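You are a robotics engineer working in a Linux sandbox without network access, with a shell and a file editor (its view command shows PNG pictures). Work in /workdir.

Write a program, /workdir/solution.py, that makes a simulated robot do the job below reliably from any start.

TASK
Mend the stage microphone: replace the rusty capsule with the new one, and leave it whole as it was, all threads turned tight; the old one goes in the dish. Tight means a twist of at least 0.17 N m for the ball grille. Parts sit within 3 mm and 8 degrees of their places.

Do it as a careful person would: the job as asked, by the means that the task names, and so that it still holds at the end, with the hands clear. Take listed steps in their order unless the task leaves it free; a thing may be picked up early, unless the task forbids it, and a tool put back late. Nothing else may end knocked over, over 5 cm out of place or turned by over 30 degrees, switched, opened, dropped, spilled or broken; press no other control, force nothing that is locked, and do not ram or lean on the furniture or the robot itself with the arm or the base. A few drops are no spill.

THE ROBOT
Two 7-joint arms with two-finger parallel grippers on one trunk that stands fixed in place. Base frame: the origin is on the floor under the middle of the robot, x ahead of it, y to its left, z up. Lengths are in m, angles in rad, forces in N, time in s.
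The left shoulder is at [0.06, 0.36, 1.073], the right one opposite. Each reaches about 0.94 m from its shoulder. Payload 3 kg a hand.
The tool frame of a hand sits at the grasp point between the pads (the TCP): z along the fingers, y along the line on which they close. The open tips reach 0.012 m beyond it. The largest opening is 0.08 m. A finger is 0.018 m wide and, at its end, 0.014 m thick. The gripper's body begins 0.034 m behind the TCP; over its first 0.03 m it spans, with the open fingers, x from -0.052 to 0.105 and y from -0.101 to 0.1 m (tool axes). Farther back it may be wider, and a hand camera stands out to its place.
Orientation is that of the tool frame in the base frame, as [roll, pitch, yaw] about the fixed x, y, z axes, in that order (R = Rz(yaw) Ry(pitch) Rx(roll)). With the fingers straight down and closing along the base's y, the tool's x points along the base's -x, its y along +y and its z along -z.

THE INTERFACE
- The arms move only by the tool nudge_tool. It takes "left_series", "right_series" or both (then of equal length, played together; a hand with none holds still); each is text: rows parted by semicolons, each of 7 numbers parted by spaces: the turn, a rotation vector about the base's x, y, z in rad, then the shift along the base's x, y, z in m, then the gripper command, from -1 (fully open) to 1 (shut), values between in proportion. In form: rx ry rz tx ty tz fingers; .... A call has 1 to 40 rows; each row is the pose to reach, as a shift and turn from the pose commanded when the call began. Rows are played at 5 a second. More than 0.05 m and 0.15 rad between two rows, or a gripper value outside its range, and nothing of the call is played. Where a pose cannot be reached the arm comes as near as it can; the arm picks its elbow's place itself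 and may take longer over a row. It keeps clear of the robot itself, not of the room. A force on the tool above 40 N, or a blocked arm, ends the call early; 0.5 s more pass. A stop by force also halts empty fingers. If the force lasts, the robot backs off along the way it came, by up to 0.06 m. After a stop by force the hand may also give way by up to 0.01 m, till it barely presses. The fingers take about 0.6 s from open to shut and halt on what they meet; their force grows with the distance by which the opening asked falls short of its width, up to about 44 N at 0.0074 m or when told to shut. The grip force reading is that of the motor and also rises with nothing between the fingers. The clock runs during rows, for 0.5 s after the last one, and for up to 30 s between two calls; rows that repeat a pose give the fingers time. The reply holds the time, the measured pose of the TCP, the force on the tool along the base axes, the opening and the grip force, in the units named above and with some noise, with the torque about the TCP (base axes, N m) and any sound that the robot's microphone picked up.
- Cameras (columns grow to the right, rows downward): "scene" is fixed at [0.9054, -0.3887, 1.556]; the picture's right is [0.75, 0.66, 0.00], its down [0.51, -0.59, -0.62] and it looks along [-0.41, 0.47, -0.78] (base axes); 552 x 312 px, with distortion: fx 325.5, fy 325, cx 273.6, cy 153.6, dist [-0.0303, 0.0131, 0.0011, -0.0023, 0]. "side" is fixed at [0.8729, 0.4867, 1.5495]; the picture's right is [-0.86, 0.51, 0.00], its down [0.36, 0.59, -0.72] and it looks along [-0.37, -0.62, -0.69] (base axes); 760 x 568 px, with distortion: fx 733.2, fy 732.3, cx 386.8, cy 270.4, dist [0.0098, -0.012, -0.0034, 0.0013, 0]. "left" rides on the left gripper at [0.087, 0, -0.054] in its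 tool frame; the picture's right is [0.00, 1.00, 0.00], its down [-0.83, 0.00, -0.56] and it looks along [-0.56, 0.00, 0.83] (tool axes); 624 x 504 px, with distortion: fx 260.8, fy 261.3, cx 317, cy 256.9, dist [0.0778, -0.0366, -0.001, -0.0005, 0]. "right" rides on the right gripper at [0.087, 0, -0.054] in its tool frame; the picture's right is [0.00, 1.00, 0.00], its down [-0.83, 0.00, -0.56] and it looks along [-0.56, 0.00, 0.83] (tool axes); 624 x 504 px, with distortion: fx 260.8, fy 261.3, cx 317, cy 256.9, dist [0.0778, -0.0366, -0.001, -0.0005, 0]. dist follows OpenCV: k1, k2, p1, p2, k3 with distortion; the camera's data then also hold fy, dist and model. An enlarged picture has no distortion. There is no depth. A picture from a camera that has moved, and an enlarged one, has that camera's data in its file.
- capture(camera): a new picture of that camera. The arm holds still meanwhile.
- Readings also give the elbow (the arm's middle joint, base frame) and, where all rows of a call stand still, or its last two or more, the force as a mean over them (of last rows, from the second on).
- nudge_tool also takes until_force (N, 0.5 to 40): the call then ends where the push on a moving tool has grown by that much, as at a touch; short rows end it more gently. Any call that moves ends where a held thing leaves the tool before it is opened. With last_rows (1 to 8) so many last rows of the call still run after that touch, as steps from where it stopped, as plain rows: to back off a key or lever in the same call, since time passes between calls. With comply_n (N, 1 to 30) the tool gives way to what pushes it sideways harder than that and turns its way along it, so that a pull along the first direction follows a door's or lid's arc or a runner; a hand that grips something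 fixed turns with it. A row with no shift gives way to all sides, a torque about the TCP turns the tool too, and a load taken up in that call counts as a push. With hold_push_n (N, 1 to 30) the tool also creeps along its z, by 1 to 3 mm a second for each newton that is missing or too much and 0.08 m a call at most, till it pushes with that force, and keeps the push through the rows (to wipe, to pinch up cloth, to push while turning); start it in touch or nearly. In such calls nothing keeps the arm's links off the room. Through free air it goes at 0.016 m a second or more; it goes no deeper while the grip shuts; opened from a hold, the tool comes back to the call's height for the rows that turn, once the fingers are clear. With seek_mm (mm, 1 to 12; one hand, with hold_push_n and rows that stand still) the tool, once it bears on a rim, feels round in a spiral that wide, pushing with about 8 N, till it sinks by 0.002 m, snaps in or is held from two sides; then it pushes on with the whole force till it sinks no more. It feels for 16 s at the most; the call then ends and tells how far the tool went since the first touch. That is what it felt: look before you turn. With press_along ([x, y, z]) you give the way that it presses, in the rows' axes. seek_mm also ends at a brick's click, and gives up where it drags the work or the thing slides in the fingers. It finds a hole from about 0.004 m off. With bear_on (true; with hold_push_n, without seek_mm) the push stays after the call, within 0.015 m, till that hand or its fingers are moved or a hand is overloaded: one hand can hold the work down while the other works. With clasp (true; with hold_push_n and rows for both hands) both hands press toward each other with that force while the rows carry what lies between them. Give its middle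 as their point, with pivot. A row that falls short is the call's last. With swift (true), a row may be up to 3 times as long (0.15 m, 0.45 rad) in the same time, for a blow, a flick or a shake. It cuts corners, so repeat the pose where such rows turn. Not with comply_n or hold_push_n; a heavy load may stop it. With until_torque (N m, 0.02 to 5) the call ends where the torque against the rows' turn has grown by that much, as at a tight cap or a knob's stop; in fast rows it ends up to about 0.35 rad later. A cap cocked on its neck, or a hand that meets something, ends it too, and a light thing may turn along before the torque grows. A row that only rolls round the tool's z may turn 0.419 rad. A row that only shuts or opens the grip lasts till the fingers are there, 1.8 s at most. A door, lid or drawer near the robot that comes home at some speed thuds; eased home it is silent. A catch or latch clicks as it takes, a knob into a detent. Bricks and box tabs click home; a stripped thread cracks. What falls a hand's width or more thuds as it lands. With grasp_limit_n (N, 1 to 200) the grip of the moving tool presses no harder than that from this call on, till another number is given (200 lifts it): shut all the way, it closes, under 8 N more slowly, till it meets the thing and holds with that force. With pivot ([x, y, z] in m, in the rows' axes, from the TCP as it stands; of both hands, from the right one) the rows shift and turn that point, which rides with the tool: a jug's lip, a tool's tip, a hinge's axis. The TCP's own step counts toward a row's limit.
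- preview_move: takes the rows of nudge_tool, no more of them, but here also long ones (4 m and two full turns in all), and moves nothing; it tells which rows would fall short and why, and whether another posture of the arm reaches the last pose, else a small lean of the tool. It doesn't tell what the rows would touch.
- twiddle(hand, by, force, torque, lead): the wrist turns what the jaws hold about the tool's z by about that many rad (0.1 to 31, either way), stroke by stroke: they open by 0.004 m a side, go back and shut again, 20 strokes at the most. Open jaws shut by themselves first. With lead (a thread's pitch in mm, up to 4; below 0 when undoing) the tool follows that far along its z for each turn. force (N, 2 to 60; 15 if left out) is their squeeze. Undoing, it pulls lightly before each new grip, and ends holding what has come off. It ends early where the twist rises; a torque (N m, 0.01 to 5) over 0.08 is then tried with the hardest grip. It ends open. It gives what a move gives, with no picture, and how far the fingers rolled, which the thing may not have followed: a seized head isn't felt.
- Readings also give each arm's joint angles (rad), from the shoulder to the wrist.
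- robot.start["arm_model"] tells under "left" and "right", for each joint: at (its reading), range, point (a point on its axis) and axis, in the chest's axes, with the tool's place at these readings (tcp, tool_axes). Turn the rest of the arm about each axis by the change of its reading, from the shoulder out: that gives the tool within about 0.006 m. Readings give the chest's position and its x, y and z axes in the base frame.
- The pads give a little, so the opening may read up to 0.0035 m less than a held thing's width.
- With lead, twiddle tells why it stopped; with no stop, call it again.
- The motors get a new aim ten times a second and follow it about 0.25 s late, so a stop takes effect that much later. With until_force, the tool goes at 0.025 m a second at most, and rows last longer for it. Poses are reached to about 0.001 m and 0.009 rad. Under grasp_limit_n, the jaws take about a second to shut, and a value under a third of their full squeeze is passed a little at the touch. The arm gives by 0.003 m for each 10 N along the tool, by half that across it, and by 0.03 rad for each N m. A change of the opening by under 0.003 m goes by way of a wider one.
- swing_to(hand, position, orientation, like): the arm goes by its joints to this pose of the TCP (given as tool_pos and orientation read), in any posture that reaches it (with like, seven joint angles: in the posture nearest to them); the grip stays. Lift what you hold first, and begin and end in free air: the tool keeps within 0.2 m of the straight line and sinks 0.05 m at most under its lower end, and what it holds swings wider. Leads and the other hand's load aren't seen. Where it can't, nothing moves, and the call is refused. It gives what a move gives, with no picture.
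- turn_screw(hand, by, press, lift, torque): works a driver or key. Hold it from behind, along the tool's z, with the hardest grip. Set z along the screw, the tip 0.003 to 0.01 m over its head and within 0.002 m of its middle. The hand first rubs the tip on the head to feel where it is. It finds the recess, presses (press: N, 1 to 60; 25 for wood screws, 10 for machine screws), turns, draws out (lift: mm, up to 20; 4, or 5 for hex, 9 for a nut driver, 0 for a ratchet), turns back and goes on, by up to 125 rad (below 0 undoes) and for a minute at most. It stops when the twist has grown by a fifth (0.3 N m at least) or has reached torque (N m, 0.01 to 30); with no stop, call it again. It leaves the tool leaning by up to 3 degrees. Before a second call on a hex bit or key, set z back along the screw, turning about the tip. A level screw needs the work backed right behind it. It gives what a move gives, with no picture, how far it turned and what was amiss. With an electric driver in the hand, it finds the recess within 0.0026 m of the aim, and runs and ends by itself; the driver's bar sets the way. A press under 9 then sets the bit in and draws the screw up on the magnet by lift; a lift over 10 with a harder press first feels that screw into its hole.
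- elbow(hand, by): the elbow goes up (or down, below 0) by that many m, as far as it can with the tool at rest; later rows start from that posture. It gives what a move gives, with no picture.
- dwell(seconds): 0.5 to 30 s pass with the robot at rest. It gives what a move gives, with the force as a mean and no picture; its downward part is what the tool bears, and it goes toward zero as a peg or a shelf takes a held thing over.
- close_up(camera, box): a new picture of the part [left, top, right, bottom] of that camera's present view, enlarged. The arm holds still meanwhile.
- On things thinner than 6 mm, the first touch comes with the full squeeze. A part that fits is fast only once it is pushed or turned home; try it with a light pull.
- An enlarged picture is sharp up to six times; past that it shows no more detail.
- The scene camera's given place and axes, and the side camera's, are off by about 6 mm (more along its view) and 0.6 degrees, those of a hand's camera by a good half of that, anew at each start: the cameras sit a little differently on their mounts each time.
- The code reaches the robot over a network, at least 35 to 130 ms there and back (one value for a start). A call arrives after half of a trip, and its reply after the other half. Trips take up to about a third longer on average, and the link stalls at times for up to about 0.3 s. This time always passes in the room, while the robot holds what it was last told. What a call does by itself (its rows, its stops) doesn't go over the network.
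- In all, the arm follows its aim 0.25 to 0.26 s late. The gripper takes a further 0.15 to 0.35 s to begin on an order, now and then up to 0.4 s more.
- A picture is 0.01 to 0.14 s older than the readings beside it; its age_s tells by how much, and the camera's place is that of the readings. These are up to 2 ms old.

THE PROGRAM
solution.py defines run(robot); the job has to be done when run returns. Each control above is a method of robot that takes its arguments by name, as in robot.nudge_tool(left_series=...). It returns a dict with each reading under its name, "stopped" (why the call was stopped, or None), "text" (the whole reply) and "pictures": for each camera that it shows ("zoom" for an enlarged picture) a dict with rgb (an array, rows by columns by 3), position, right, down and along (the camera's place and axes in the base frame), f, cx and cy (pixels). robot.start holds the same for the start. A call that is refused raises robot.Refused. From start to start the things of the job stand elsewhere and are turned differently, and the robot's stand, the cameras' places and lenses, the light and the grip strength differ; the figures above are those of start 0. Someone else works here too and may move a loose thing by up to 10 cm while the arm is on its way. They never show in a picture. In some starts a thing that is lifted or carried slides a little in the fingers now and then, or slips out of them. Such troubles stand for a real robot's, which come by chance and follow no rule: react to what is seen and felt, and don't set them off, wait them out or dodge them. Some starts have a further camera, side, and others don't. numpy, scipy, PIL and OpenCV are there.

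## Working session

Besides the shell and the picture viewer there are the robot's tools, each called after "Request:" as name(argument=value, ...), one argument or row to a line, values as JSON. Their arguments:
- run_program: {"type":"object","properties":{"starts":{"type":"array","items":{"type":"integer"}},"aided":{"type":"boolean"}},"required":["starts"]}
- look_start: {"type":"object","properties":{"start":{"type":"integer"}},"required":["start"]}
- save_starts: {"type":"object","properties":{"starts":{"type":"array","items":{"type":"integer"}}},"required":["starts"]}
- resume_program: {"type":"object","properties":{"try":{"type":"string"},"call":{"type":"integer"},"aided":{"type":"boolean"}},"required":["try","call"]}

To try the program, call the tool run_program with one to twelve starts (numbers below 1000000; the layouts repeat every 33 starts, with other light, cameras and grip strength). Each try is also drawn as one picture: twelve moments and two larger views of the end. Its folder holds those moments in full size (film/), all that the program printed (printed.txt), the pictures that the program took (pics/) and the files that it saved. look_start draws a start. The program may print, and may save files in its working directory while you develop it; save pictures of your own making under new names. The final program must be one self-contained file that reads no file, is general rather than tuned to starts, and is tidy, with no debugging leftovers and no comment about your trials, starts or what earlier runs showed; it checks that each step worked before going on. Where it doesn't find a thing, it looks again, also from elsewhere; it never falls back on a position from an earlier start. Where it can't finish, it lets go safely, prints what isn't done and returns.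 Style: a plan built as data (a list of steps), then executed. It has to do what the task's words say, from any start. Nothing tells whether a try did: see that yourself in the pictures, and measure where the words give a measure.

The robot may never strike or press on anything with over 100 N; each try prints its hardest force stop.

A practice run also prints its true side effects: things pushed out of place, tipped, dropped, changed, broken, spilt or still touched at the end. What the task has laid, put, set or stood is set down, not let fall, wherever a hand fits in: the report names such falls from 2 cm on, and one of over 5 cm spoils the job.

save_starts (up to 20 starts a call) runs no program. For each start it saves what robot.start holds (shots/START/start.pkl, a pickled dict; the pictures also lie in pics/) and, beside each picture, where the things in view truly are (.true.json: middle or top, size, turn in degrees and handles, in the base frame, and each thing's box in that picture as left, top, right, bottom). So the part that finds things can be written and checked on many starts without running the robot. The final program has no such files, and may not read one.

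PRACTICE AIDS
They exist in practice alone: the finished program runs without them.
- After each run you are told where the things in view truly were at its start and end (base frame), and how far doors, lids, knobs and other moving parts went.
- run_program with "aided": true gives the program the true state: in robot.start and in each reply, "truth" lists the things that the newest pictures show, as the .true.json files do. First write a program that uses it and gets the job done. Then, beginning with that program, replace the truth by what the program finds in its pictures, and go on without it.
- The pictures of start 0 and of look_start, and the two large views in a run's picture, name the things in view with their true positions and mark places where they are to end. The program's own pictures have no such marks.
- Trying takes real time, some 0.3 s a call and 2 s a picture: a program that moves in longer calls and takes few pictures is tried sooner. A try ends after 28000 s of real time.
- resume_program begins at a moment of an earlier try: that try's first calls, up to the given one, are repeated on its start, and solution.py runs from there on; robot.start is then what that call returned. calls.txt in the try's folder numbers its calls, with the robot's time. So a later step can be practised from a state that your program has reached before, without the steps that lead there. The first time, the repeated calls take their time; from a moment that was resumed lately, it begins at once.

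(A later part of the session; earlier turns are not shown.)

```bash
cd /workdir && cat src/e_job.py | head -520
```

```text
# -------------------------------------------------------------------------------------- the job

SPINS = turn(np.outer(np.radians(range(0, 360, 15)), UP))
MOST_LEAN = 1.0                                 # of a hand, from pointing straight down
ASKEW = 0.15                                    # a part that tilts by more does not stand
SLACK = 0.25                                    # a part let go at this tilt still settles as meant
GOOD_FIT = {NEW: 0.65, RUSTY: 0.65, LINER: 0.55, GRILLE: 0.4, SOCKET: 0.5}
SIDESTEPS = np.vstack([np.zeros((2, 3)), circle(0.0009, count=4)])
TIGHT = 0.17
FULL_SQUEEZE = 200


class Option(NamedTuple):
    cost: float
    frame: Frame = None
    pose: Pose = None


class Pick(NamedTuple):
    cost: float
    arm: Arm
    in_hand: Pose
    here: Option
    direct: bool            # whether this grasp can bring the part to its goal


def cheapest(options):
    return min(options, key=lambda option: option.cost, default=Option(np.inf))


def grasps_of(part):
    """The part's poses in the tool's axes: held by its sides at any angle, or by its ends."""
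    sides = [np.array([-np.sin(angle), 0, -np.cos(angle)]) for angle in np.radians(range(0, 360, 10))]
    return ([part.centred((part.grip - part.middle) * axis[2] * axis, axis) for axis in sides]
            + [Pose(-part.height / 2 * axis, axis) for axis in (ACROSS, -ACROSS) if part is not GRILLE])


def attitudes_of(part):
    """Axes of the part as it stands or lies, as far as its outline tells them apart."""
    return [UP, -UP] + ([] if part is GRILLE else list(circle(1.0, count=12)[:6]))


def measure(arm, part, guesses, margin=0.016, leeway=0.0, **priors):
    """The part's pose from one enlarged picture, or None where it is near none of the guesses."""
    view = arm.close_up(np.mean([guess.at(part.middle) for guess in guesses], axis=0), 1.3 * part.radius + margin)
    held = arm.load is part
    starts = guesses if held else guesses[:1] + [shift_onto_colour(part, view, guess) for guess in guesses]
    if part in (GRILLE, SOCKET):
        priors.update(tilt=1e-3)
    if held and part is NEW:
        for start in starts:
            if pose := vents_pose(view, start):
                return pose
    if held and part in (NEW, RUSTY):   # their gloss mirrors the hand, which blurs the outline
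        priors.update(tilt=1e-3, away=1e-4)
        leeway = 0.3
    fit = max((fit_outline(part, [view], start, **priors) for start in starts),
              key=lambda each: each.quality - 0.1 * angle_between(each.pose.axis, guesses[0].axis))
    if fit.quality < GOOD_FIT[part] - leeway:
        return None
    middle = fit.pose.at(part.middle)
    return GRILLE.centred(middle, mesh_axis([view], middle, guesses[0].axis)) if part is GRILLE else fit.pose


class Room:
    """What a hand has to keep clear of while it handles one part."""

    def __init__(self, job, part):
        self.job, self.part = job, part
        self.solid, self.clutter = np.zeros(GRID.shape[:2]), job.clutter.copy()
        self.clutter[(level_distance(GRID, job.dish) < 1.8 * DISH_RADIUS) & (job.clutter > 0)] = DISH_HEIGHT
        self.clutter[level_distance(GRID, job.dish) < DISH_RADIUS] = DISH_FLOOR
        columns = [(job.stand, STAND_RADIUS, STAND_HEIGHT), (job.stand, 0.02, SOCKET.seat),
                   (job.dish, 1.5 * DISH_RADIUS, DISH_FLOOR)]
        for other in (NEW, RUSTY, LINER, GRILLE):
            middle = job.pose(other).at(other.middle)
            if other is part:
                for height in (part.middle, part.radius):
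                    self.clutter[level_distance(GRID, job.pose(part).at(height)) < part.radius + 0.005] = 0
            else:
                columns.append((middle, other.radius, middle[2] - DESK + other.height - other.middle))
        for middle, radius, height in columns:
            self.solid = np.maximum(self.solid, height * (level_distance(GRID, middle) < radius + 0.002))
        self.margins = [(3, self.clutter), (1, cv2.dilate(self.clutter, disc(4))),
                        (10, cv2.dilate(self.solid, disc(3))), (3, cv2.dilate(self.solid, disc(8)))]

    def raised(self, frame, opening):
        """The tool frame, as much higher as it takes for the hand to clear what is solid."""
        points = frame.outward(hand_points(opening))
        return frame.shifted(max(np.max(DESK + self.solid[cell_of(points)] + 0.003 - points[:, 2]), 0) * UP)

    def crowding(self, points):
        cells, heights = cell_of(points), points[:, 2] - DESK
        if np.any(self.solid[cells] > heights):
            return np.inf
        tips_in_clutter = np.sum((self.clutter[cells] > heights) & (heights < 0.02))
        return 0.03 * tips_in_clutter + sum(weight * np.sqrt(np.mean(tops[cells] > heights))
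                                            for weight, tops in self.margins)

    def cost(self, arm, frame, opening):
        lean, yaw = arm.lean_and_yaw(frame)
        overreach = arm.overreach(frame)
        if overreach > 0 or abs(yaw - arm.middle_yaw(frame.origin)) > ROLL_RANGE:
            return np.inf
        points = np.vstack([frame.outward(hand_points(opening)), arm.forearm(frame)])
        like_blocked = sum(np.sum((frame.axes * other.axes).sum(axis=0) ** 8 * [1, 2, 0])
                           for other in self.job.blocked if length(other.origin - frame.origin) < 0.02)
        return (self.crowding(points) + like_blocked + length(lean) + 0.3 * ramp(overreach, -0.015, 0)
                + 0.08 * abs(yaw - arm.bearing(frame.origin)))

    def options(self, arm, in_hand, pose, slack):
        """The tool frames, all round the part's axis, that hold it in that pose or tilted by the slack."""
        part, opening = self.part, opening_for(self.part, in_hand)
        if self.job.over_microphone(pose) and (slack or arm is not self.job.main):
            return
        base, to_tool = part.base(pose), frame_about(in_hand.axis).T @ turn(slack * ACROSS)
        for axes in frame_about(pose.axis) @ SPINS @ to_tool:
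            if axes[2, 2] < -np.cos(MOST_LEAN):
                held = part.resting(base, axes @ in_hand.axis)
                ideal = Frame(held.foot - axes @ in_hand.foot, axes)
                frame = self.raised(ideal, opening)
                if (rise := frame.origin[2] - ideal.origin[2]) < 0.0095:
                    yield Option(self.cost(arm, frame, opening) + 2 * abs(slack) + (180 * rise) ** 2, frame, held)

    def best(self, arm, in_hand, poses, slacks=(0, SLACK, -SLACK), rank_cost=0.15):
        """The best way to hold the part in one of these poses; the earlier ones are preferred."""
        best = Option(np.inf)
        for rank, pose in enumerate(poses):
            for slack in slacks:
                if rank_cost * rank + 2 * abs(slack) < best.cost:
                    option = cheapest(self.options(arm, in_hand, pose, slack))
                    best = cheapest([best, option._replace(cost=option.cost + rank_cost * rank)])
        return best

    def viewpoint(self, arm, point, axes, distance, all_round=False):
        """A free tool frame with these axes that has the point before the fingers; with `all_round`
        the hand can also turn there."""
        frame = arm.drawn_in(Frame(point - distance * axes[:, 2], axes))
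        tops = np.maximum(self.solid, self.clutter * all_round * (level_distance(GRID, point) > 0.06))
        hand = np.vstack(hand_points(opening_for(self.part)) @ (SPINS if all_round else SPINS[:1]))
        points = frame.outward(hand)
        return arm.drawn_in(frame.shifted(max(np.max(DESK + tops[cell_of(points)] + 0.01 - points[:, 2]), 0) * UP))


class Job:
    """What is known of the desk, and the steps. Each step may be called again after a Trouble."""

    def __init__(self, robot):
        self.arms = [Arm(robot, side) for side in ("left", "right")]
        self.stand = self.dish = self.clutter = None
        self.views = {}
        self.stack = [SOCKET, RUSTY, LINER, GRILLE]
        self.loose = {}
        self.lifted = set()     # parts that were taken up and not set down since
        self.blocked = []       # tool frames on the way to which a hand met something

    @property
    def main(self):
        return min(self.arms, key=lambda arm: level_distance(arm.shoulder, self.stand))

    def seat(self, part):
        return Pose(self.stand + part.seat * UP)

    def pose(self, part):
        return self.seat(part) if part in self.stack else self.loose.get(part, Pose(self.stand))

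    def over_microphone(self, pose):
        return level_distance(pose.foot, self.stand) < 0.03 and pose.foot[2] > DESK + 0.1

    def holder(self, part):
        return next((arm for arm in self.arms if arm.load is part), None)

    # Finding things

    def park(self, arm, lookout=0):
        """Brings the hand to where it overlooks the desk; with a load it stays over the desk."""
        inward = -np.sign(arm.shoulder[1])
        place, yaw = [((0.40, 0.03, 0.13), 0.35), ((0.55, 0.12, 0.16), 0.2), ((0.45, 0.15, 0.22), -0.1)][lookout]
        axes = turn(inward * yaw * UP) @ turn([0, -0.25, 0]) @ FINGERS_DOWN
        goal = Frame(arm.shoulder + np.multiply(place, [1, inward, 1]), axes)
        if arm.load:
            axes = turn((arm.bearing(arm.aim.origin) + inward * (0, 1.8, -1.8)[lookout]) * UP) @ FINGERS_DOWN
            arm.travel(arm.overhead(Frame(arm.aim.origin, axes)))
        elif length(arm.tool.origin - goal.origin) > 0.01:
            arm.travel(goal)

    def make_way(self, arm):
        for other in self.arms:
            if other is not arm:
                self.park(other)

    def survey(self, part=SOCKET):
        """Finds the microphone, the dish and that part, from up to three lookouts."""
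        missing = {"microphone", "dish"}
        for lookout in range(3):
            for arm in self.arms:
                self.park(arm, lookout)
            self.views = {arm: arm.look() for arm in self.arms}
            views = list(self.views.values())
            self.clutter, stands, dish = clutter_heights(views), peaks(stand_score(views), 0.63), dish_in(views)
            if stands:
                if self.stand is None or level_distance(stands[0], self.stand) > 0.012:
                    self.stand = stands[0]
                missing.discard("microphone")
            if dish is not None:
                self.dish = dish
                missing.discard("dish")
            if not missing and (part in self.stack or self.holder(part) or self.search(part)):
                return
        raise Trouble("not found: " + (", ".join(sorted(missing)) or part.name))

    def search(self, part):
        """Finds a loose part. One that has fallen or does not plainly stand is looked at from all round."""
        doubtful = []
        for pose in self.sightings(part):
            if part not in self.lifted and pose.tilt < 0.1:
                self.note(part, pose)
                return True
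            if all(level_distance(pose.at(part.middle), other.at(part.middle)) > 0.025 for other in doubtful):
                doubtful.append(pose)
        for pose in doubtful:
            self.loose[part] = pose
            with suppress(Trouble):
                self.examine(part)
                return True
        return False

    def sightings(self, part):
        """What has the part's colour and shape, on the desk and on the microphone, the likeliest first."""
        nearness = -level_distance(GRID, self.pose(part).foot)
        patches = []
        for arm, view in self.views.items():
            score = part_score(part, [view])
            rank = np.where(score > 0.3, score + nearness + 0.2 * arm.calibrated, -9)
            patches += [(-rank[cell_of(place)], arm, place) for place in peaks(rank, -1, 4)]
        if part in self.lifted or self.over_microphone(self.pose(part)):
            patches += [(-9, self.main, self.seat(part).at(part.entry / 2))]
        for _, arm, place in sorted(patches, key=lambda patch: patch[0]):
            guesses = [part.resting(place, axis) for axis in attitudes_of(part)]
            with suppress(Trouble):
                pose = measure(arm, part, guesses, margin=0.025, leeway=0.15 * (part in self.lifted), lift=0.01)
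                if pose and abs(part.base(pose)[2] - place[2]) < 0.03:
                    yield pose

    def note(self, part, pose):
        if part in self.stack:
            self.stand = at_height(pose.at(part.middle), DESK)
        else:
            self.loose[part] = part.centred(pose.at(part.middle)) if pose.tilt < 0.1 else pose

    def inspect(self, arm, part, axes=None):
        """Brings the hand before the part and measures it."""
        self.make_way(arm)
        guess = self.pose(part)
        axes = turn(arm.bearing(guess.foot) * UP) @ FINGERS_DOWN if axes is None else axes
        room = Room(self, arm.load or part)
        arm.travel(room.viewpoint(arm, guess.at(part.middle), axes, 0.085 if arm.load else 0.065))
        pose = measure(arm, part, [guess])
        if pose is None:
            raise Trouble(f"the {part.name} is not where it was")
        self.note(part, pose)
        return pose

    def examine(self, part, arm=None):
        """Measures the part from all round. The first time, this also tells how the camera sits on its mount."""
        middle, room, views = self.pose(part).at(part.middle), Room(self, part), []
        arm = arm or min(self.arms, key=lambda each: level_distance(each.shoulder, middle) - 0.2 * (each is self.main))
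        self.make_way(arm)
        for distance, sense in ((0.09, 1), (0.025, -1))[:1 if arm.calibrated else 2]:
            for yaw in arm.middle_yaw(middle) + sense * np.radians([120, 0, -120]):
                stop = room.viewpoint(arm, middle, turn(yaw * UP) @ FINGERS_DOWN, distance, all_round=True)
                (arm.move if views else arm.travel)(stop)
                views.append(arm.close_up(middle, 1.3 * part.radius + 0.022))
                if part not in self.stack:
                    self.clutter = np.minimum(self.clutter, clutter_heights([arm.look()]))
        fit = max((fit_all_round(part, views, part.centred(middle, axis), not arm.calibrated, part in self.stack)
                   for axis in attitudes_of(part)), key=lambda each: each.quality)
        if fit.quality < GOOD_FIT[part] or length(fit.remount[:3]) > 0.012:
            raise Trouble(f"the views of the {part.name} do not agree")
        arm.mount, arm.calibrated = arm.mount + fit.remount, True
        middle, views = fit.pose.at(part.middle), [view.remounted(fit.remount) for view in views]
        axis = mesh_axis(views, middle) if part is GRILLE else fit.pose.axis
        self.note(part, part.centred(middle, top_axis(part, views, part.centred(middle, axis))))

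    def calibrate(self):
        self.inspect(self.main, GRILLE)
        self.examine(GRILLE, self.main)

    def measure_load(self, arm):
        """Notes how the load sits in the fingers now, and tells by how much it has slid."""
        before = arm.load_pose
        guesses = [Pose(before.foot - slide * UP, before.axis) for slide in (0, 0.005, 0.01, 0.015)]
        pose = measure(arm, arm.load, guesses, lift=0.008) or before
        arm.hold(arm.load, pose)
        return length(pose.foot - before.foot)

    def has_slid(self, arm, limit):
        return arm.reading("width") < arm.load.span(arm.in_hand) - 0.005 or self.measure_load(arm) > limit

    def free_spots(self, arm, part):
        """Bare places on the desk, best of all near the part, handy for the main arm and not near the edge."""
        view = self.views[arm]
        bare = ndimage.median_filter(from_above(view, bare_pixels(view)), 3) > 0.5
        taken = [(self.stand, STAND_RADIUS + 0.02), (self.dish, 1.7 * DISH_RADIUS)]
        taken += [(pose.foot, other.radius) for other, pose in self.loose.items() if other is not part]
        for middle, radius in taken:
            bare &= level_distance(GRID, middle) > radius
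        space = CELL * ndimage.distance_transform_edt(bare)
        usable = (space > 0.04) & (level_distance(GRID, self.stand) < 0.35) & (level_distance(GRID, arm.shoulder) < 0.84)
        score = (6 * np.minimum(space, 0.075) - level_distance(GRID, self.pose(part).foot)
                 - 2 * np.maximum(level_distance(GRID, self.main.shoulder), 0.66)
                 + np.minimum(GRID[..., 0], self.stand[0]))
        return [Pose(spot) for spot in peaks(np.where(usable, score, -9), -8, 4)]

    def stopovers(self, arm, part):
        """Where and how to leave the part for a better grasp: standing, or else lying so that a
        leaning hand can stand it up."""
        spots = self.free_spots(arm, part)
        return spots + [part.resting(spot.foot, heading(self.main.bearing(spot.foot) + aside))
                        for spot in spots for aside in (2.1, -2.1)]

    # Handling

    def plan_pick(self, part, goals, detour):
        """The hand and grasp that best suit both the part's place and one of the goals or, at the
        cost of the detour, a stopover. A lying part may be taken a little askew: the pads turn it."""
        room, pose, plans = Room(self, part), self.pose(part), []
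        poses = [part.centred(pose.at(part.middle), turn(skew * UP) @ pose.axis)
                 for skew in ((0, SLACK, -SLACK) if abs(pose.axis[2]) < 0.5 else (0,))]
        for arm in self.arms:
            stopovers = self.stopovers(arm, part)
            for in_hand in grasps_of(part):
                here = room.best(arm, in_hand, poses, slacks=[0], rank_cost=1)
                for direct, places in ((True, goals), (False, stopovers)):
                    cost = here.cost + 1.2 * (not arm.calibrated) + detour * (not direct)
                    if cost < cheapest(plans).cost:
                        plans.append(Pick(cost + room.best(arm, in_hand, places).cost, arm, in_hand, here, direct))
        if not np.isfinite(cheapest(plans).cost):
            raise Trouble(f"no hand can get at the {part.name}")
        return cheapest(plans)

    def pick(self, part, plan):
        arm, expected, opening = plan.arm, self.pose(part), opening_for(part, plan.in_hand)
        arm.open(opening)
        if not arm.calibrated:
            self.examine(part, arm)
        seen = self.inspect(arm, part, plan.here.frame.axes)
        if level_distance(seen.foot, expected.foot) > 0.015 or angle_between(seen.axis, expected.axis) > 0.2:
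            raise Trouble(f"the {part.name} is not where it was")
        pose = part.centred(seen.at(part.middle), plan.here.pose.axis)
        frame = Room(self, part).raised(tool_for(plan.in_hand, pose, plan.here.frame.axes), opening)
        if arm.move(frame, 0.005, until_force=4) and length(arm.tool.origin - frame.origin) > 0.003:
            self.blocked.append(frame)
            raise Trouble(f"the hand met something on its way to the {part.name}")
        arm.shut(part, part.squeeze, plan.in_hand)
        self.lift(arm, part, seen if arm.reading("width") > part.span(plan.in_hand) + 0.0015 else pose)

    def lift(self, arm, part, pose):
        """Lifts the gripped part; puts it back if it slides badly or takes the part under it along."""
        start, mounted = arm.aim, self.over_microphone(pose)
        self.stack = [other for other in self.stack if other is not part]
        self.loose[part] = pose
        self.lifted.add(part)
        arm.hold(part, pose)
        arm.move(start.shifted((part.entry + 0.008 if mounted else 0.02) * UP), 0.003)
        try:
            if self.has_slid(arm, 0.008):
                raise Trouble(f"the {part.name} is sliding out of the fingers")
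            if mounted and self.stack[-1] is not SOCKET:
                self.inspect(arm, self.stack[-1], start.axes)
        except Trouble:
            if arm.load:
                arm.move(start.shifted(-0.003 * UP), 0.003, until_force=4)
                self.let_go(arm)
            raise

    def fetch(self, part, goals):
        """Gets the part into a hand that can bring it to a goal, by way of the desk where need be."""
        for detour in (3, 10, 10, 10):
            direct = True
            if not self.holder(part):
                plan = self.plan_pick(part, goals, detour)
                self.pick(part, plan)
                direct = plan.direct
            arm, room = self.holder(part), Room(self, part)
            option = room.best(arm, arm.in_hand, goals)
            if direct and np.isfinite(option.cost):
                return arm, option
            self.set_down(arm, room.best(arm, arm.in_hand, self.stopovers(arm, part)))
            self.examine(part)
        raise Trouble(f"no hand can bring the {part.name} to its place")

    def set_down(self, arm, option):
        """Lowers the load until it stands, and lets go."""
        part = arm.load
        if not np.isfinite(option.cost):
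            raise Trouble(f"there is no free place for the {part.name}")
        arm.travel(arm.drawn_in(option.frame.shifted(0.06 * UP)))
        self.measure_load(arm)
        goal = tool_for(arm.in_hand, option.pose, option.frame.axes)
        if arm.move(goal.shifted(0.006 * UP), 0.005, until_force=4):
            if not self.has_slid(arm, 0.004):
                raise Trouble(f"something is in the way of the {part.name}")
            self.let_go(arm, sure=False)
            raise Trouble(f"the {part.name} slid in the fingers as it was set down")
        if not arm.move(goal.shifted(-0.006 * UP), 0.001, until_force=3):
            raise Trouble(f"the {part.name} found nothing to stand on")
        self.let_go(arm)
        left = self.loose[part]
        settled = UP * np.sign(left.axis[2]) if abs(left.axis[2]) > 0.7 else unit(at_height(left.axis, 0))
        self.loose[part] = part.resting(part.base(left), settled)

    def let_go(self, arm, sure=True):
        """Opens and lifts the hand. Unless it is `sure` how the load rests, that counts as fallen."""
        self.loose[arm.load] = arm.load_pose
        if sure:
            self.lifted.discard(arm.load)
        arm.open(opening_for(arm.load, arm.in_hand))
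        arm.move(arm.drawn_in(arm.aim.shifted(0.045 * UP)), 0.015)

    def set_aside(self, part):
        self.set_down(*self.fetch(part, self.free_spots(self.main, part)))

    def dish_places(self, part):
        """Poses in the dish: standing if that can be, in the middle or a little nearer."""
        way = heading((self.holder(part) or self.main).bearing(self.dish))
        return [part.resting(self.dish - shift * way, axis)
                for axis in (UP, -UP, way, -way, np.cross(way, UP)) for shift in (0, 0.012, 0.022)]

    def discard(self, part):
        """Sets the part down in the dish, unless it has been set down there."""
        if part in self.lifted or level_distance(self.pose(part).at(part.middle), self.dish) > 0.04:
            arm, option = self.fetch(part, self.dish_places(part))
            self.make_way(arm)
            arm.travel(Room(self, part).viewpoint(arm, self.dish, option.frame.axes, 0.22))
            dish = dish_in([arm.look()])
            if dish is None or level_distance(dish, self.dish) > 0.018:
                raise Trouble("the dish is not where it was")
            self.dish = dish
            self.set_down(*self.fetch(part, self.dish_places(part)))

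    def mount(self, part):
        """Puts the part on the microphone and sees that it sits there."""
        if self.pose(part).tilt > ASKEW:
            self.set_aside(part)
        arm, option = self.fetch(part, [self.seat(part)])
        if not any(self.feel_onto_seat(arm, part, option.frame.axes) for _ in range(2)):
            self.set_aside(part)
            raise Trouble(f"the {part.name} did not go on")
        self.let_go(arm)
        pose = self.inspect(arm, part, arm.aim.axes)
        if not self.sits(part, pose, part.play):
            raise Trouble(f"the {part.name} does not sit in its place")
        self.stack.append(part)
        self.note(part, self.loose.pop(part))

    def feel_onto_seat(self, arm, part, axes):
        """Lowers the load onto the microphone; where it meets a rim, it tries a little to the side."""
        self.inspect(arm, self.stack[-1], axes)
        height = part.entry + 0.004
        for offset in SIDESTEPS:
            self.measure_load(arm)
            goal = tool_for(arm.in_hand, self.seat(part), axes).shifted(offset)
            arm.move(goal.shifted(height * UP), 0.01)
            arm.move(goal.shifted(-0.004 * UP), 0.0015, until_force=5)
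            height = arm.tool.origin[2] - goal.origin[2] + 0.003
            if height < part.play + 0.003:
                return True
        arm.move(goal.shifted((part.entry + 0.008) * UP), 0.003)
        return False

    def sits(self, part, pose, play):
        return abs(pose.foot[2] - self.seat(part).foot[2]) < play and pose.tilt < 0.12

    # The thread

    def grip_grille(self, arm, rolled, force):
        """Turns the open hand to that part of its range and shuts it round the grille."""
        arm.roll(rolled - arm.rolled)
        pose = measure(arm, GRILLE, [self.seat(GRILLE)], margin=0.008, lift=0.002)
        if pose is None:
            raise Trouble("the ball grille is not where it was")
        self.note(GRILLE, pose)
        upright = turn(swing(arm.aim.axes[:, 2], -UP)) @ arm.aim.axes
        if arm.move(Frame(pose.at(GRILLE.middle), upright), 0.005, until_force=4):
            raise Trouble("the hand met something on its way to the ball grille")
        arm.shut(GRILLE, force)

    def unscrew(self):
        """Turns the grille until a light pull lifts it. The push keeps the loose stand from turning."""
        arm = self.main
        arm.open(opening_for(GRILLE))
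        self.inspect(arm, GRILLE)
        for stroke in range(12):
            self.grip_grille(arm, ROLL_RANGE, GRILLE.squeeze if stroke else FULL_SQUEEZE)
            if stroke == 0:
                arm.move(arm.aim.shifted(-0.0045 * UP), 0.001)
                arm.roll(-0.7, 0.07)
            arm.roll(-ROLL_RANGE - 0.3 - arm.rolled, 0.3, hold_push_n=6, comply_n=1)
            resting = arm.tool
            arm.move(resting)
            held_back = arm.move(resting.shifted(0.007 * UP), 0.0006, until_force=4)
            if not held_back:
                arm.move(resting, 0.002)
            arm.open(opening_for(GRILLE))
            arm.move(Frame(self.seat(GRILLE).at(GRILLE.middle + 0.003), arm.aim.axes))
            if not held_back:
                return
        raise Trouble("the ball grille does not come off")

    def screw_tight(self):
        """Runs the grille down its thread, then turns on in small steps till the twist is high."""
        arm = self.main
        arm.open(opening_for(GRILLE))
        self.inspect(arm, GRILLE)
        for _ in range(10):
            self.grip_grille(arm, -ROLL_RANGE, GRILLE.squeeze)
            home = arm.roll(2 * ROLL_RANGE, 0.25, hold_push_n=5, comply_n=1, until_torque=0.12)
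            arm.open(opening_for(GRILLE))
```

```bash
cd /workdir && sed -n 520,610p src/e_job.py; cat src/d_arm.py
```

```text
            arm.open(opening_for(GRILLE))
            arm.move(Frame(self.seat(GRILLE).at(GRILLE.middle + 0.003), arm.aim.axes))
            if home:
                break
        else:
            raise Trouble("the ball grille does not take its thread")
        self.grip_grille(arm, min(arm.rolled, ROLL_RANGE - 1), FULL_SQUEEZE)
        arm.move(arm.aim.shifted(-0.0045 * UP), 0.001)
        twists = []
        while len(twists) < 16 and max(twists, default=0) < 2 * TIGHT and np.sum(np.array(twists) > 1.25 * TIGHT) < 5:
            arm.roll(0.06, 0.03)
            twists.append(arm.reading("wrist_torque")[2])
        arm.move(Frame(at_height(arm.aim.origin, arm.tool.origin[2]), arm.tool.axes), 0.002)
        arm.open(opening_for(GRILLE))
        if not self.sits(GRILLE, self.inspect(arm, GRILLE, arm.aim.axes), 0.0018):
            raise Trouble("the ball grille has jammed above its seat")
        if max(twists) < 1.25 * TIGHT:
            raise Trouble("the ball grille is not tight")
        print(f"The ball grille was tightened with {max(twists):.2f} N m.")

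    def review(self, part):
        self.survey(part)
        self.discard(part)

    def draw_back(self):
        for arm in self.arms:
            self.park(arm)

    def give_up(self):
        """Sets down what the hands hold, at worst straight below them, and draws back."""
        for arm in self.arms:
            with suppress(Trouble):
                if arm.load:
                    self.set_aside(arm.load)
            with suppress(Trouble):
                if arm.load:
                    arm.move(Frame(at_height(arm.aim.origin, DESK), arm.aim.axes), 0.004, until_force=4)
                    self.let_go(arm)
                arm.open(0.08)
                self.park(arm)


class Step(NamedTuple):
    what: str
    action: Callable
    arguments: tuple = ()
    undo: Callable = None       # comes before another attempt


PLAN = [
    Step("find the microphone, the new capsule and the dish", Job.survey, (NEW,)),
    Step("calibrate the hand camera on the grille", Job.calibrate),
    Step("unscrew the grille", Job.unscrew),
    Step("set the grille aside", Job.set_aside, (GRILLE,)),
    Step("set the liner aside", Job.set_aside, (LINER,)),
    Step("put the rusty capsule in the dish", Job.discard, (RUSTY,)),
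    Step("plug the new capsule in", Job.mount, (NEW,)),
    Step("put the liner back", Job.mount, (LINER,)),
    Step("put the grille back", Job.mount, (GRILLE,)),
    Step("screw the grille tight", Job.screw_tight, undo=Job.unscrew),
    Step("see that the rusty capsule is still in the dish", Job.review, (RUSTY,)),
    Step("draw the hands back", Job.draw_back),
]
ATTEMPTS = 7


def perform(job, step):
    """Does one step; after a trouble it looks over the desk and tries again."""
    for attempt in range(ATTEMPTS):
        try:
            if attempt:
                job.survey(*step.arguments)
                if step.undo:
                    step.undo(job)
            step.action(job, *step.arguments)
            return True
        except Trouble as trouble:
            print(f"While trying to {step.what}: {trouble}.")
    return False


def run(robot):
    job = Job(robot)
    for index, step in enumerate(PLAN):
        if not perform(job, step):
            job.give_up()
            print("Not done: " + "; ".join(left.what for left in PLAN[index:]) + ".")
            return
    print("The microphone is mended, and the rusty capsule is in the dish.")

# ----------------------------------------------------------------------------------------- arms

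WRIST_BACK, WRIST_ASIDE, WRIST_REACH = 0.207, 0.088, 0.708
TRAVEL_HEIGHT = DESK + 0.215    # for the lowest point of a hand and its load
GIVE = 0.0006                   # how far the arm yields for each newton along the tool
ROLL_RANGE = 2.55               # either way from the middle of the last joint's range


def box_points(xs, ys, zs, spacing=0.012):
    sides = [np.linspace(low, high, int((high - low) / spacing) + 2) for low, high in (xs, ys, zs)]
    return np.stack(np.meshgrid(*sides), axis=-1).reshape(-1, 3)


FOREARM = box_points((-0.04, 0.2), (-0.05, 0.125), (-0.065, -0.06), 0.025)


@lru_cache
def hand_points(opening):
    """Points that fill the fingers, the gripper, its camera and the wrist, in the tool's axes."""
    half = opening / 2
    finger = np.vstack([box_points((-0.009, 0.009), (half, half + 0.014), (-0.012, 0.011), 0.006),
                        box_points((-0.011, 0.011), (half, half + 0.027), (-0.034, -0.015))])
    return np.vstack([finger, finger * [1, -1, 1],
                      box_points((-0.022, 0.022), (-0.101, 0.101), (-0.105, -0.034), 0.02),
                      box_points((-0.052, 0.11), (-0.015, 0.015), (-0.08, -0.042), 0.02),
                      *(circle(radius, -back, 18) for radius in (0.025, 0.05) for back in np.linspace(0.105, 0.26, 6))])


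def opening_for(part, in_hand=None):
    return 1.2 * part.span(in_hand) + 0.005


def tool_for(in_hand, pose, axes):
    """The tool frame, as near to these axes as can be, that brings a held part to that pose."""
    axes = turn(swing(axes @ in_hand.axis, pose.axis)) @ axes
    return Frame(pose.foot - axes @ in_hand.foot, axes)


class Arm:
    """One arm with its gripper and its camera."""

    def __init__(self, robot, side):
        self.robot, self.side, self.readings = robot, side, robot.start
        model = robot.start["arm_model"][side]
        self.shoulder = np.add(robot.start["chest position"], model["point"][0])
        self.roll_sense = np.sign(np.dot(model["axis"][6], np.array(model["tool_axes"])[2]))
        self.roll_middle = np.mean(model["range"][6])
        self.aim, self.fingers = self.tool, -1.0
        self.mount, self.neutral, self.calibrated = np.zeros(6), None, False
        self.load = self.in_hand = None

    def call(self, control, **arguments):
        try:
            return getattr(self.robot, control)(**arguments)
        except self.robot.Refused as refusal:
            raise Trouble(f"the robot refused a call ({refusal})") from refusal

    def reading(self, name):
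        return np.array(self.readings[f"{self.side}_{name}"])

    @property
    def tool(self):
        return Frame(self.reading("tool_pos"), Rotation.from_euler("xyz", self.reading("orientation")).as_matrix())

    @property
    def load_pose(self):
        return Pose(self.tool.outward(self.in_hand.foot), self.tool.axes @ self.in_hand.axis)

    @property
    def rolled(self):
        """How far the last joint has turned the tool about its z from the middle of its range."""
        return self.roll_sense * (self.reading("joint angles")[6] - self.roll_middle)

    # Seeing

    def look(self):
        picture = self.call("capture", camera=self.side)["pictures"][self.side]
        if self.neutral is None:
            self.neutral = desk_colour(View(picture, self.mount, np.zeros(2), self.tool))[1]
        return View(picture, self.mount, self.neutral, self.tool)

    def close_up(self, point, radius):
        """An enlarged picture of what lies within that radius of the point."""
        first = self.robot.start
        first_tool = Frame(np.array(first[f"{self.side}_tool_pos"]),
                           Rotation.from_euler("xyz", first[f"{self.side}_orientation"]).as_matrix())
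        wide = View(first["pictures"][self.side], self.mount, self.neutral, first_tool)
        point = first_tool.outward(self.tool.inward(point))
        middle, half = wide.project(point), max(radius * wide.scale(point), 30)
        size = wide.picture["rgb"].shape[1::-1]
        if not np.all((middle > 5) & (middle < np.subtract(size, 5))):
            raise Trouble("the place to look at is outside the picture")
        box = np.clip([middle - half, middle + half], 0, size).round().astype(int).ravel().tolist()
        picture = self.call("close_up", camera=self.side, box=box)["pictures"]["zoom"]
        return View(picture, self.mount, self.neutral, self.tool)

    # Reach

    def bearing(self, point):
        return bearing(self.shoulder, point)

    def lean_and_yaw(self, frame):
        """The frame as a turn about the vertical, within the last joint's range, and then a lean."""
        lean = swing(-UP, frame.axes[:, 2])
        yaw = turn_vector(turn(-lean) @ frame.axes @ FINGERS_DOWN)[2]
        middle = self.middle_yaw(frame.origin)
        return lean, middle + (yaw - middle + np.pi) % (2 * np.pi) - np.pi

    def middle_yaw(self, point):
        return self.bearing(point) - self.roll_sense * self.roll_middle

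    def wrist(self, frame):
        along = frame.axes[:, 2]
        flange = frame.origin - WRIST_BACK * along
        return flange + WRIST_ASIDE * unit(np.cross(along, np.cross(self.shoulder - flange, along)))

    def forearm(self, frame):
        """Points on the underside of the forearm, which bulges to the right at the wrist."""
        wrist = self.wrist(frame)
        back = unit(self.shoulder + 0.1 * UP - wrist)
        return wrist + FOREARM @ np.array([back, unit(np.cross(back, frame.axes[:, 2])), UP])

    def overreach(self, frame):
        """By how much the wrist would be too far from the shoulder."""
        return length(self.wrist(frame) - self.shoulder) - WRIST_REACH

    def drawn_in(self, frame):
        return frame.shifted(-1.1 * max(self.overreach(frame), 0) * heading(self.bearing(frame.origin)))

    def between(self, start, goal, stride, turn_stride=0.14):
        (lean0, yaw0), (lean1, yaw1) = self.lean_and_yaw(start), self.lean_and_yaw(goal)
        count = max(length(goal.origin - start.origin) / stride,
                    (length(lean1 - lean0) + abs(yaw1 - yaw0)) / turn_stride)
        return [Frame(start.origin + share * (goal.origin - start.origin),
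                      turn(lean0 + share * (lean1 - lean0)) @ turn((yaw0 + share * (yaw1 - yaw0)) * UP) @ FINGERS_DOWN)
                for share in np.linspace(0, 1, int(count) + 2)[1:]]

    def overhead(self, frame):
        lowest = min((hand_points(0.08) @ frame.axes[2]).min(), -0.03)
        return self.drawn_in(frame.shifted(max(TRAVEL_HEIGHT - lowest - frame.origin[2], 0) * UP))

    def route(self, goal, *strides):
        """Up, across over everything on the desk, and down."""
        stops = [self.aim, self.overhead(self.aim), self.overhead(goal), goal]
        return [frame for leg in zip(stops, stops[1:]) for frame in self.between(*leg, *strides)]

    def can_reach(self, goal):
        reply = self.call("preview_move", **self.series(self.rows(self.route(goal, 0.15, 0.4))))
        return "every row is in reach" in reply["text"]

    # Moving

    def rows(self, frames):
        return [[*turn_vector(frame.axes @ self.aim.axes.T), *(frame.origin - self.aim.origin)] for frame in frames]

    def series(self, rows):
        text = "; ".join(" ".join(f"{value:.5f}" for value in [*row, self.fingers]) for row in rows)
        return {f"{self.side}_series": text}

    def play(self, rows, **options):
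        """Plays the rows; tells whether the force or torque given in the options ended them."""
        self.readings = self.call("nudge_tool", **self.series(rows), **options)
        stopped = self.readings["stopped"] or ""
        self.update_aim(np.array(rows[-1], float), stopped, options.get("hold_push_n", 0))
        if self.load and self.reading("width") < 1.2 * self.load.radius:
            lost = self.load
            self.open(opening_for(lost, self.in_hand))
            raise Trouble(f"the {lost.name} has slipped out of the fingers")
        if stopped and "asked" not in stopped and np.any(rows):
            raise Trouble(f"the {self.side} arm was {stopped}")
        return bool(stopped)

    def update_aim(self, row, stopped, push):
        """Keeps track of the commanded pose: rows count from it, but it isn't reported."""
        rotation, shift, tool = row[:3], row[3:], self.tool
        if push or (stopped and "asked" not in stopped) or "out of reach" in self.readings["text"]:
            self.aim = tool.shifted(GIVE * push * tool.axes[:, 2])
            return
        if stopped:
            shift = unit(shift) * (unit(shift) @ (tool.origin - self.aim.origin))
        aim = Frame(self.aim.origin + shift, tool.axes if stopped else turn(rotation) @ self.aim.axes)
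        trust = 0.25 * (length(shift) > 0.01 and length(self.reading("force")) < 2)
        self.aim = Frame(aim.origin + trust * (tool.origin - aim.origin),
                         turn(trust * turn_vector(tool.axes @ aim.axes.T)) @ aim.axes)

    def follow(self, frames, **options):
        frames = frames + frames[-1:] * 2
        for first in range(0, len(frames), 20):
            if self.play(self.rows(frames[first:first + 20]), **options):
                return True
        return False

    def move(self, goal, stride=0.04, **options):
        return self.follow(self.between(self.aim, goal, stride), **options)

    def travel(self, goal):
        self.follow(self.route(goal, 0.025 if self.load else 0.04))
        if length(self.tool.origin - goal.origin) > 0.01:
            raise Trouble(f"the {self.side} arm did not get to its goal")
        sideways = unit(np.cross(UP, self.wrist(goal) - self.shoulder))
        if abs((self.reading("elbow") - self.shoulder) @ sideways) > 0.07:
            self.readings = self.call("elbow", hand=self.side, by=0.3)

    def roll(self, angle, stride=0.4, **options):
        angles = np.linspace(0, angle, int(abs(angle) / stride) + 2)[1:]
        return self.play([[*(step * self.aim.axes[:, 2]), 0, 0, 0] for step in [*angles, angle]], **options)

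    def hold(self, part, pose):
        self.load, self.in_hand = part, Pose(self.tool.inward(pose.foot), pose.axis @ self.tool.axes)

    def open(self, width):
        self.load, self.fingers = None, 1 - width / 0.04
        self.play([[0] * 6])

    def shut(self, part, force, in_hand=None):
        self.fingers = 1.0
        self.play([[0] * 6], grasp_limit_n=force)
        if abs(self.reading("width") - part.span(in_hand)) > 0.0055:
            self.open(opening_for(part, in_hand))
            raise Trouble(f"the fingers did not close on the {part.name}")
```

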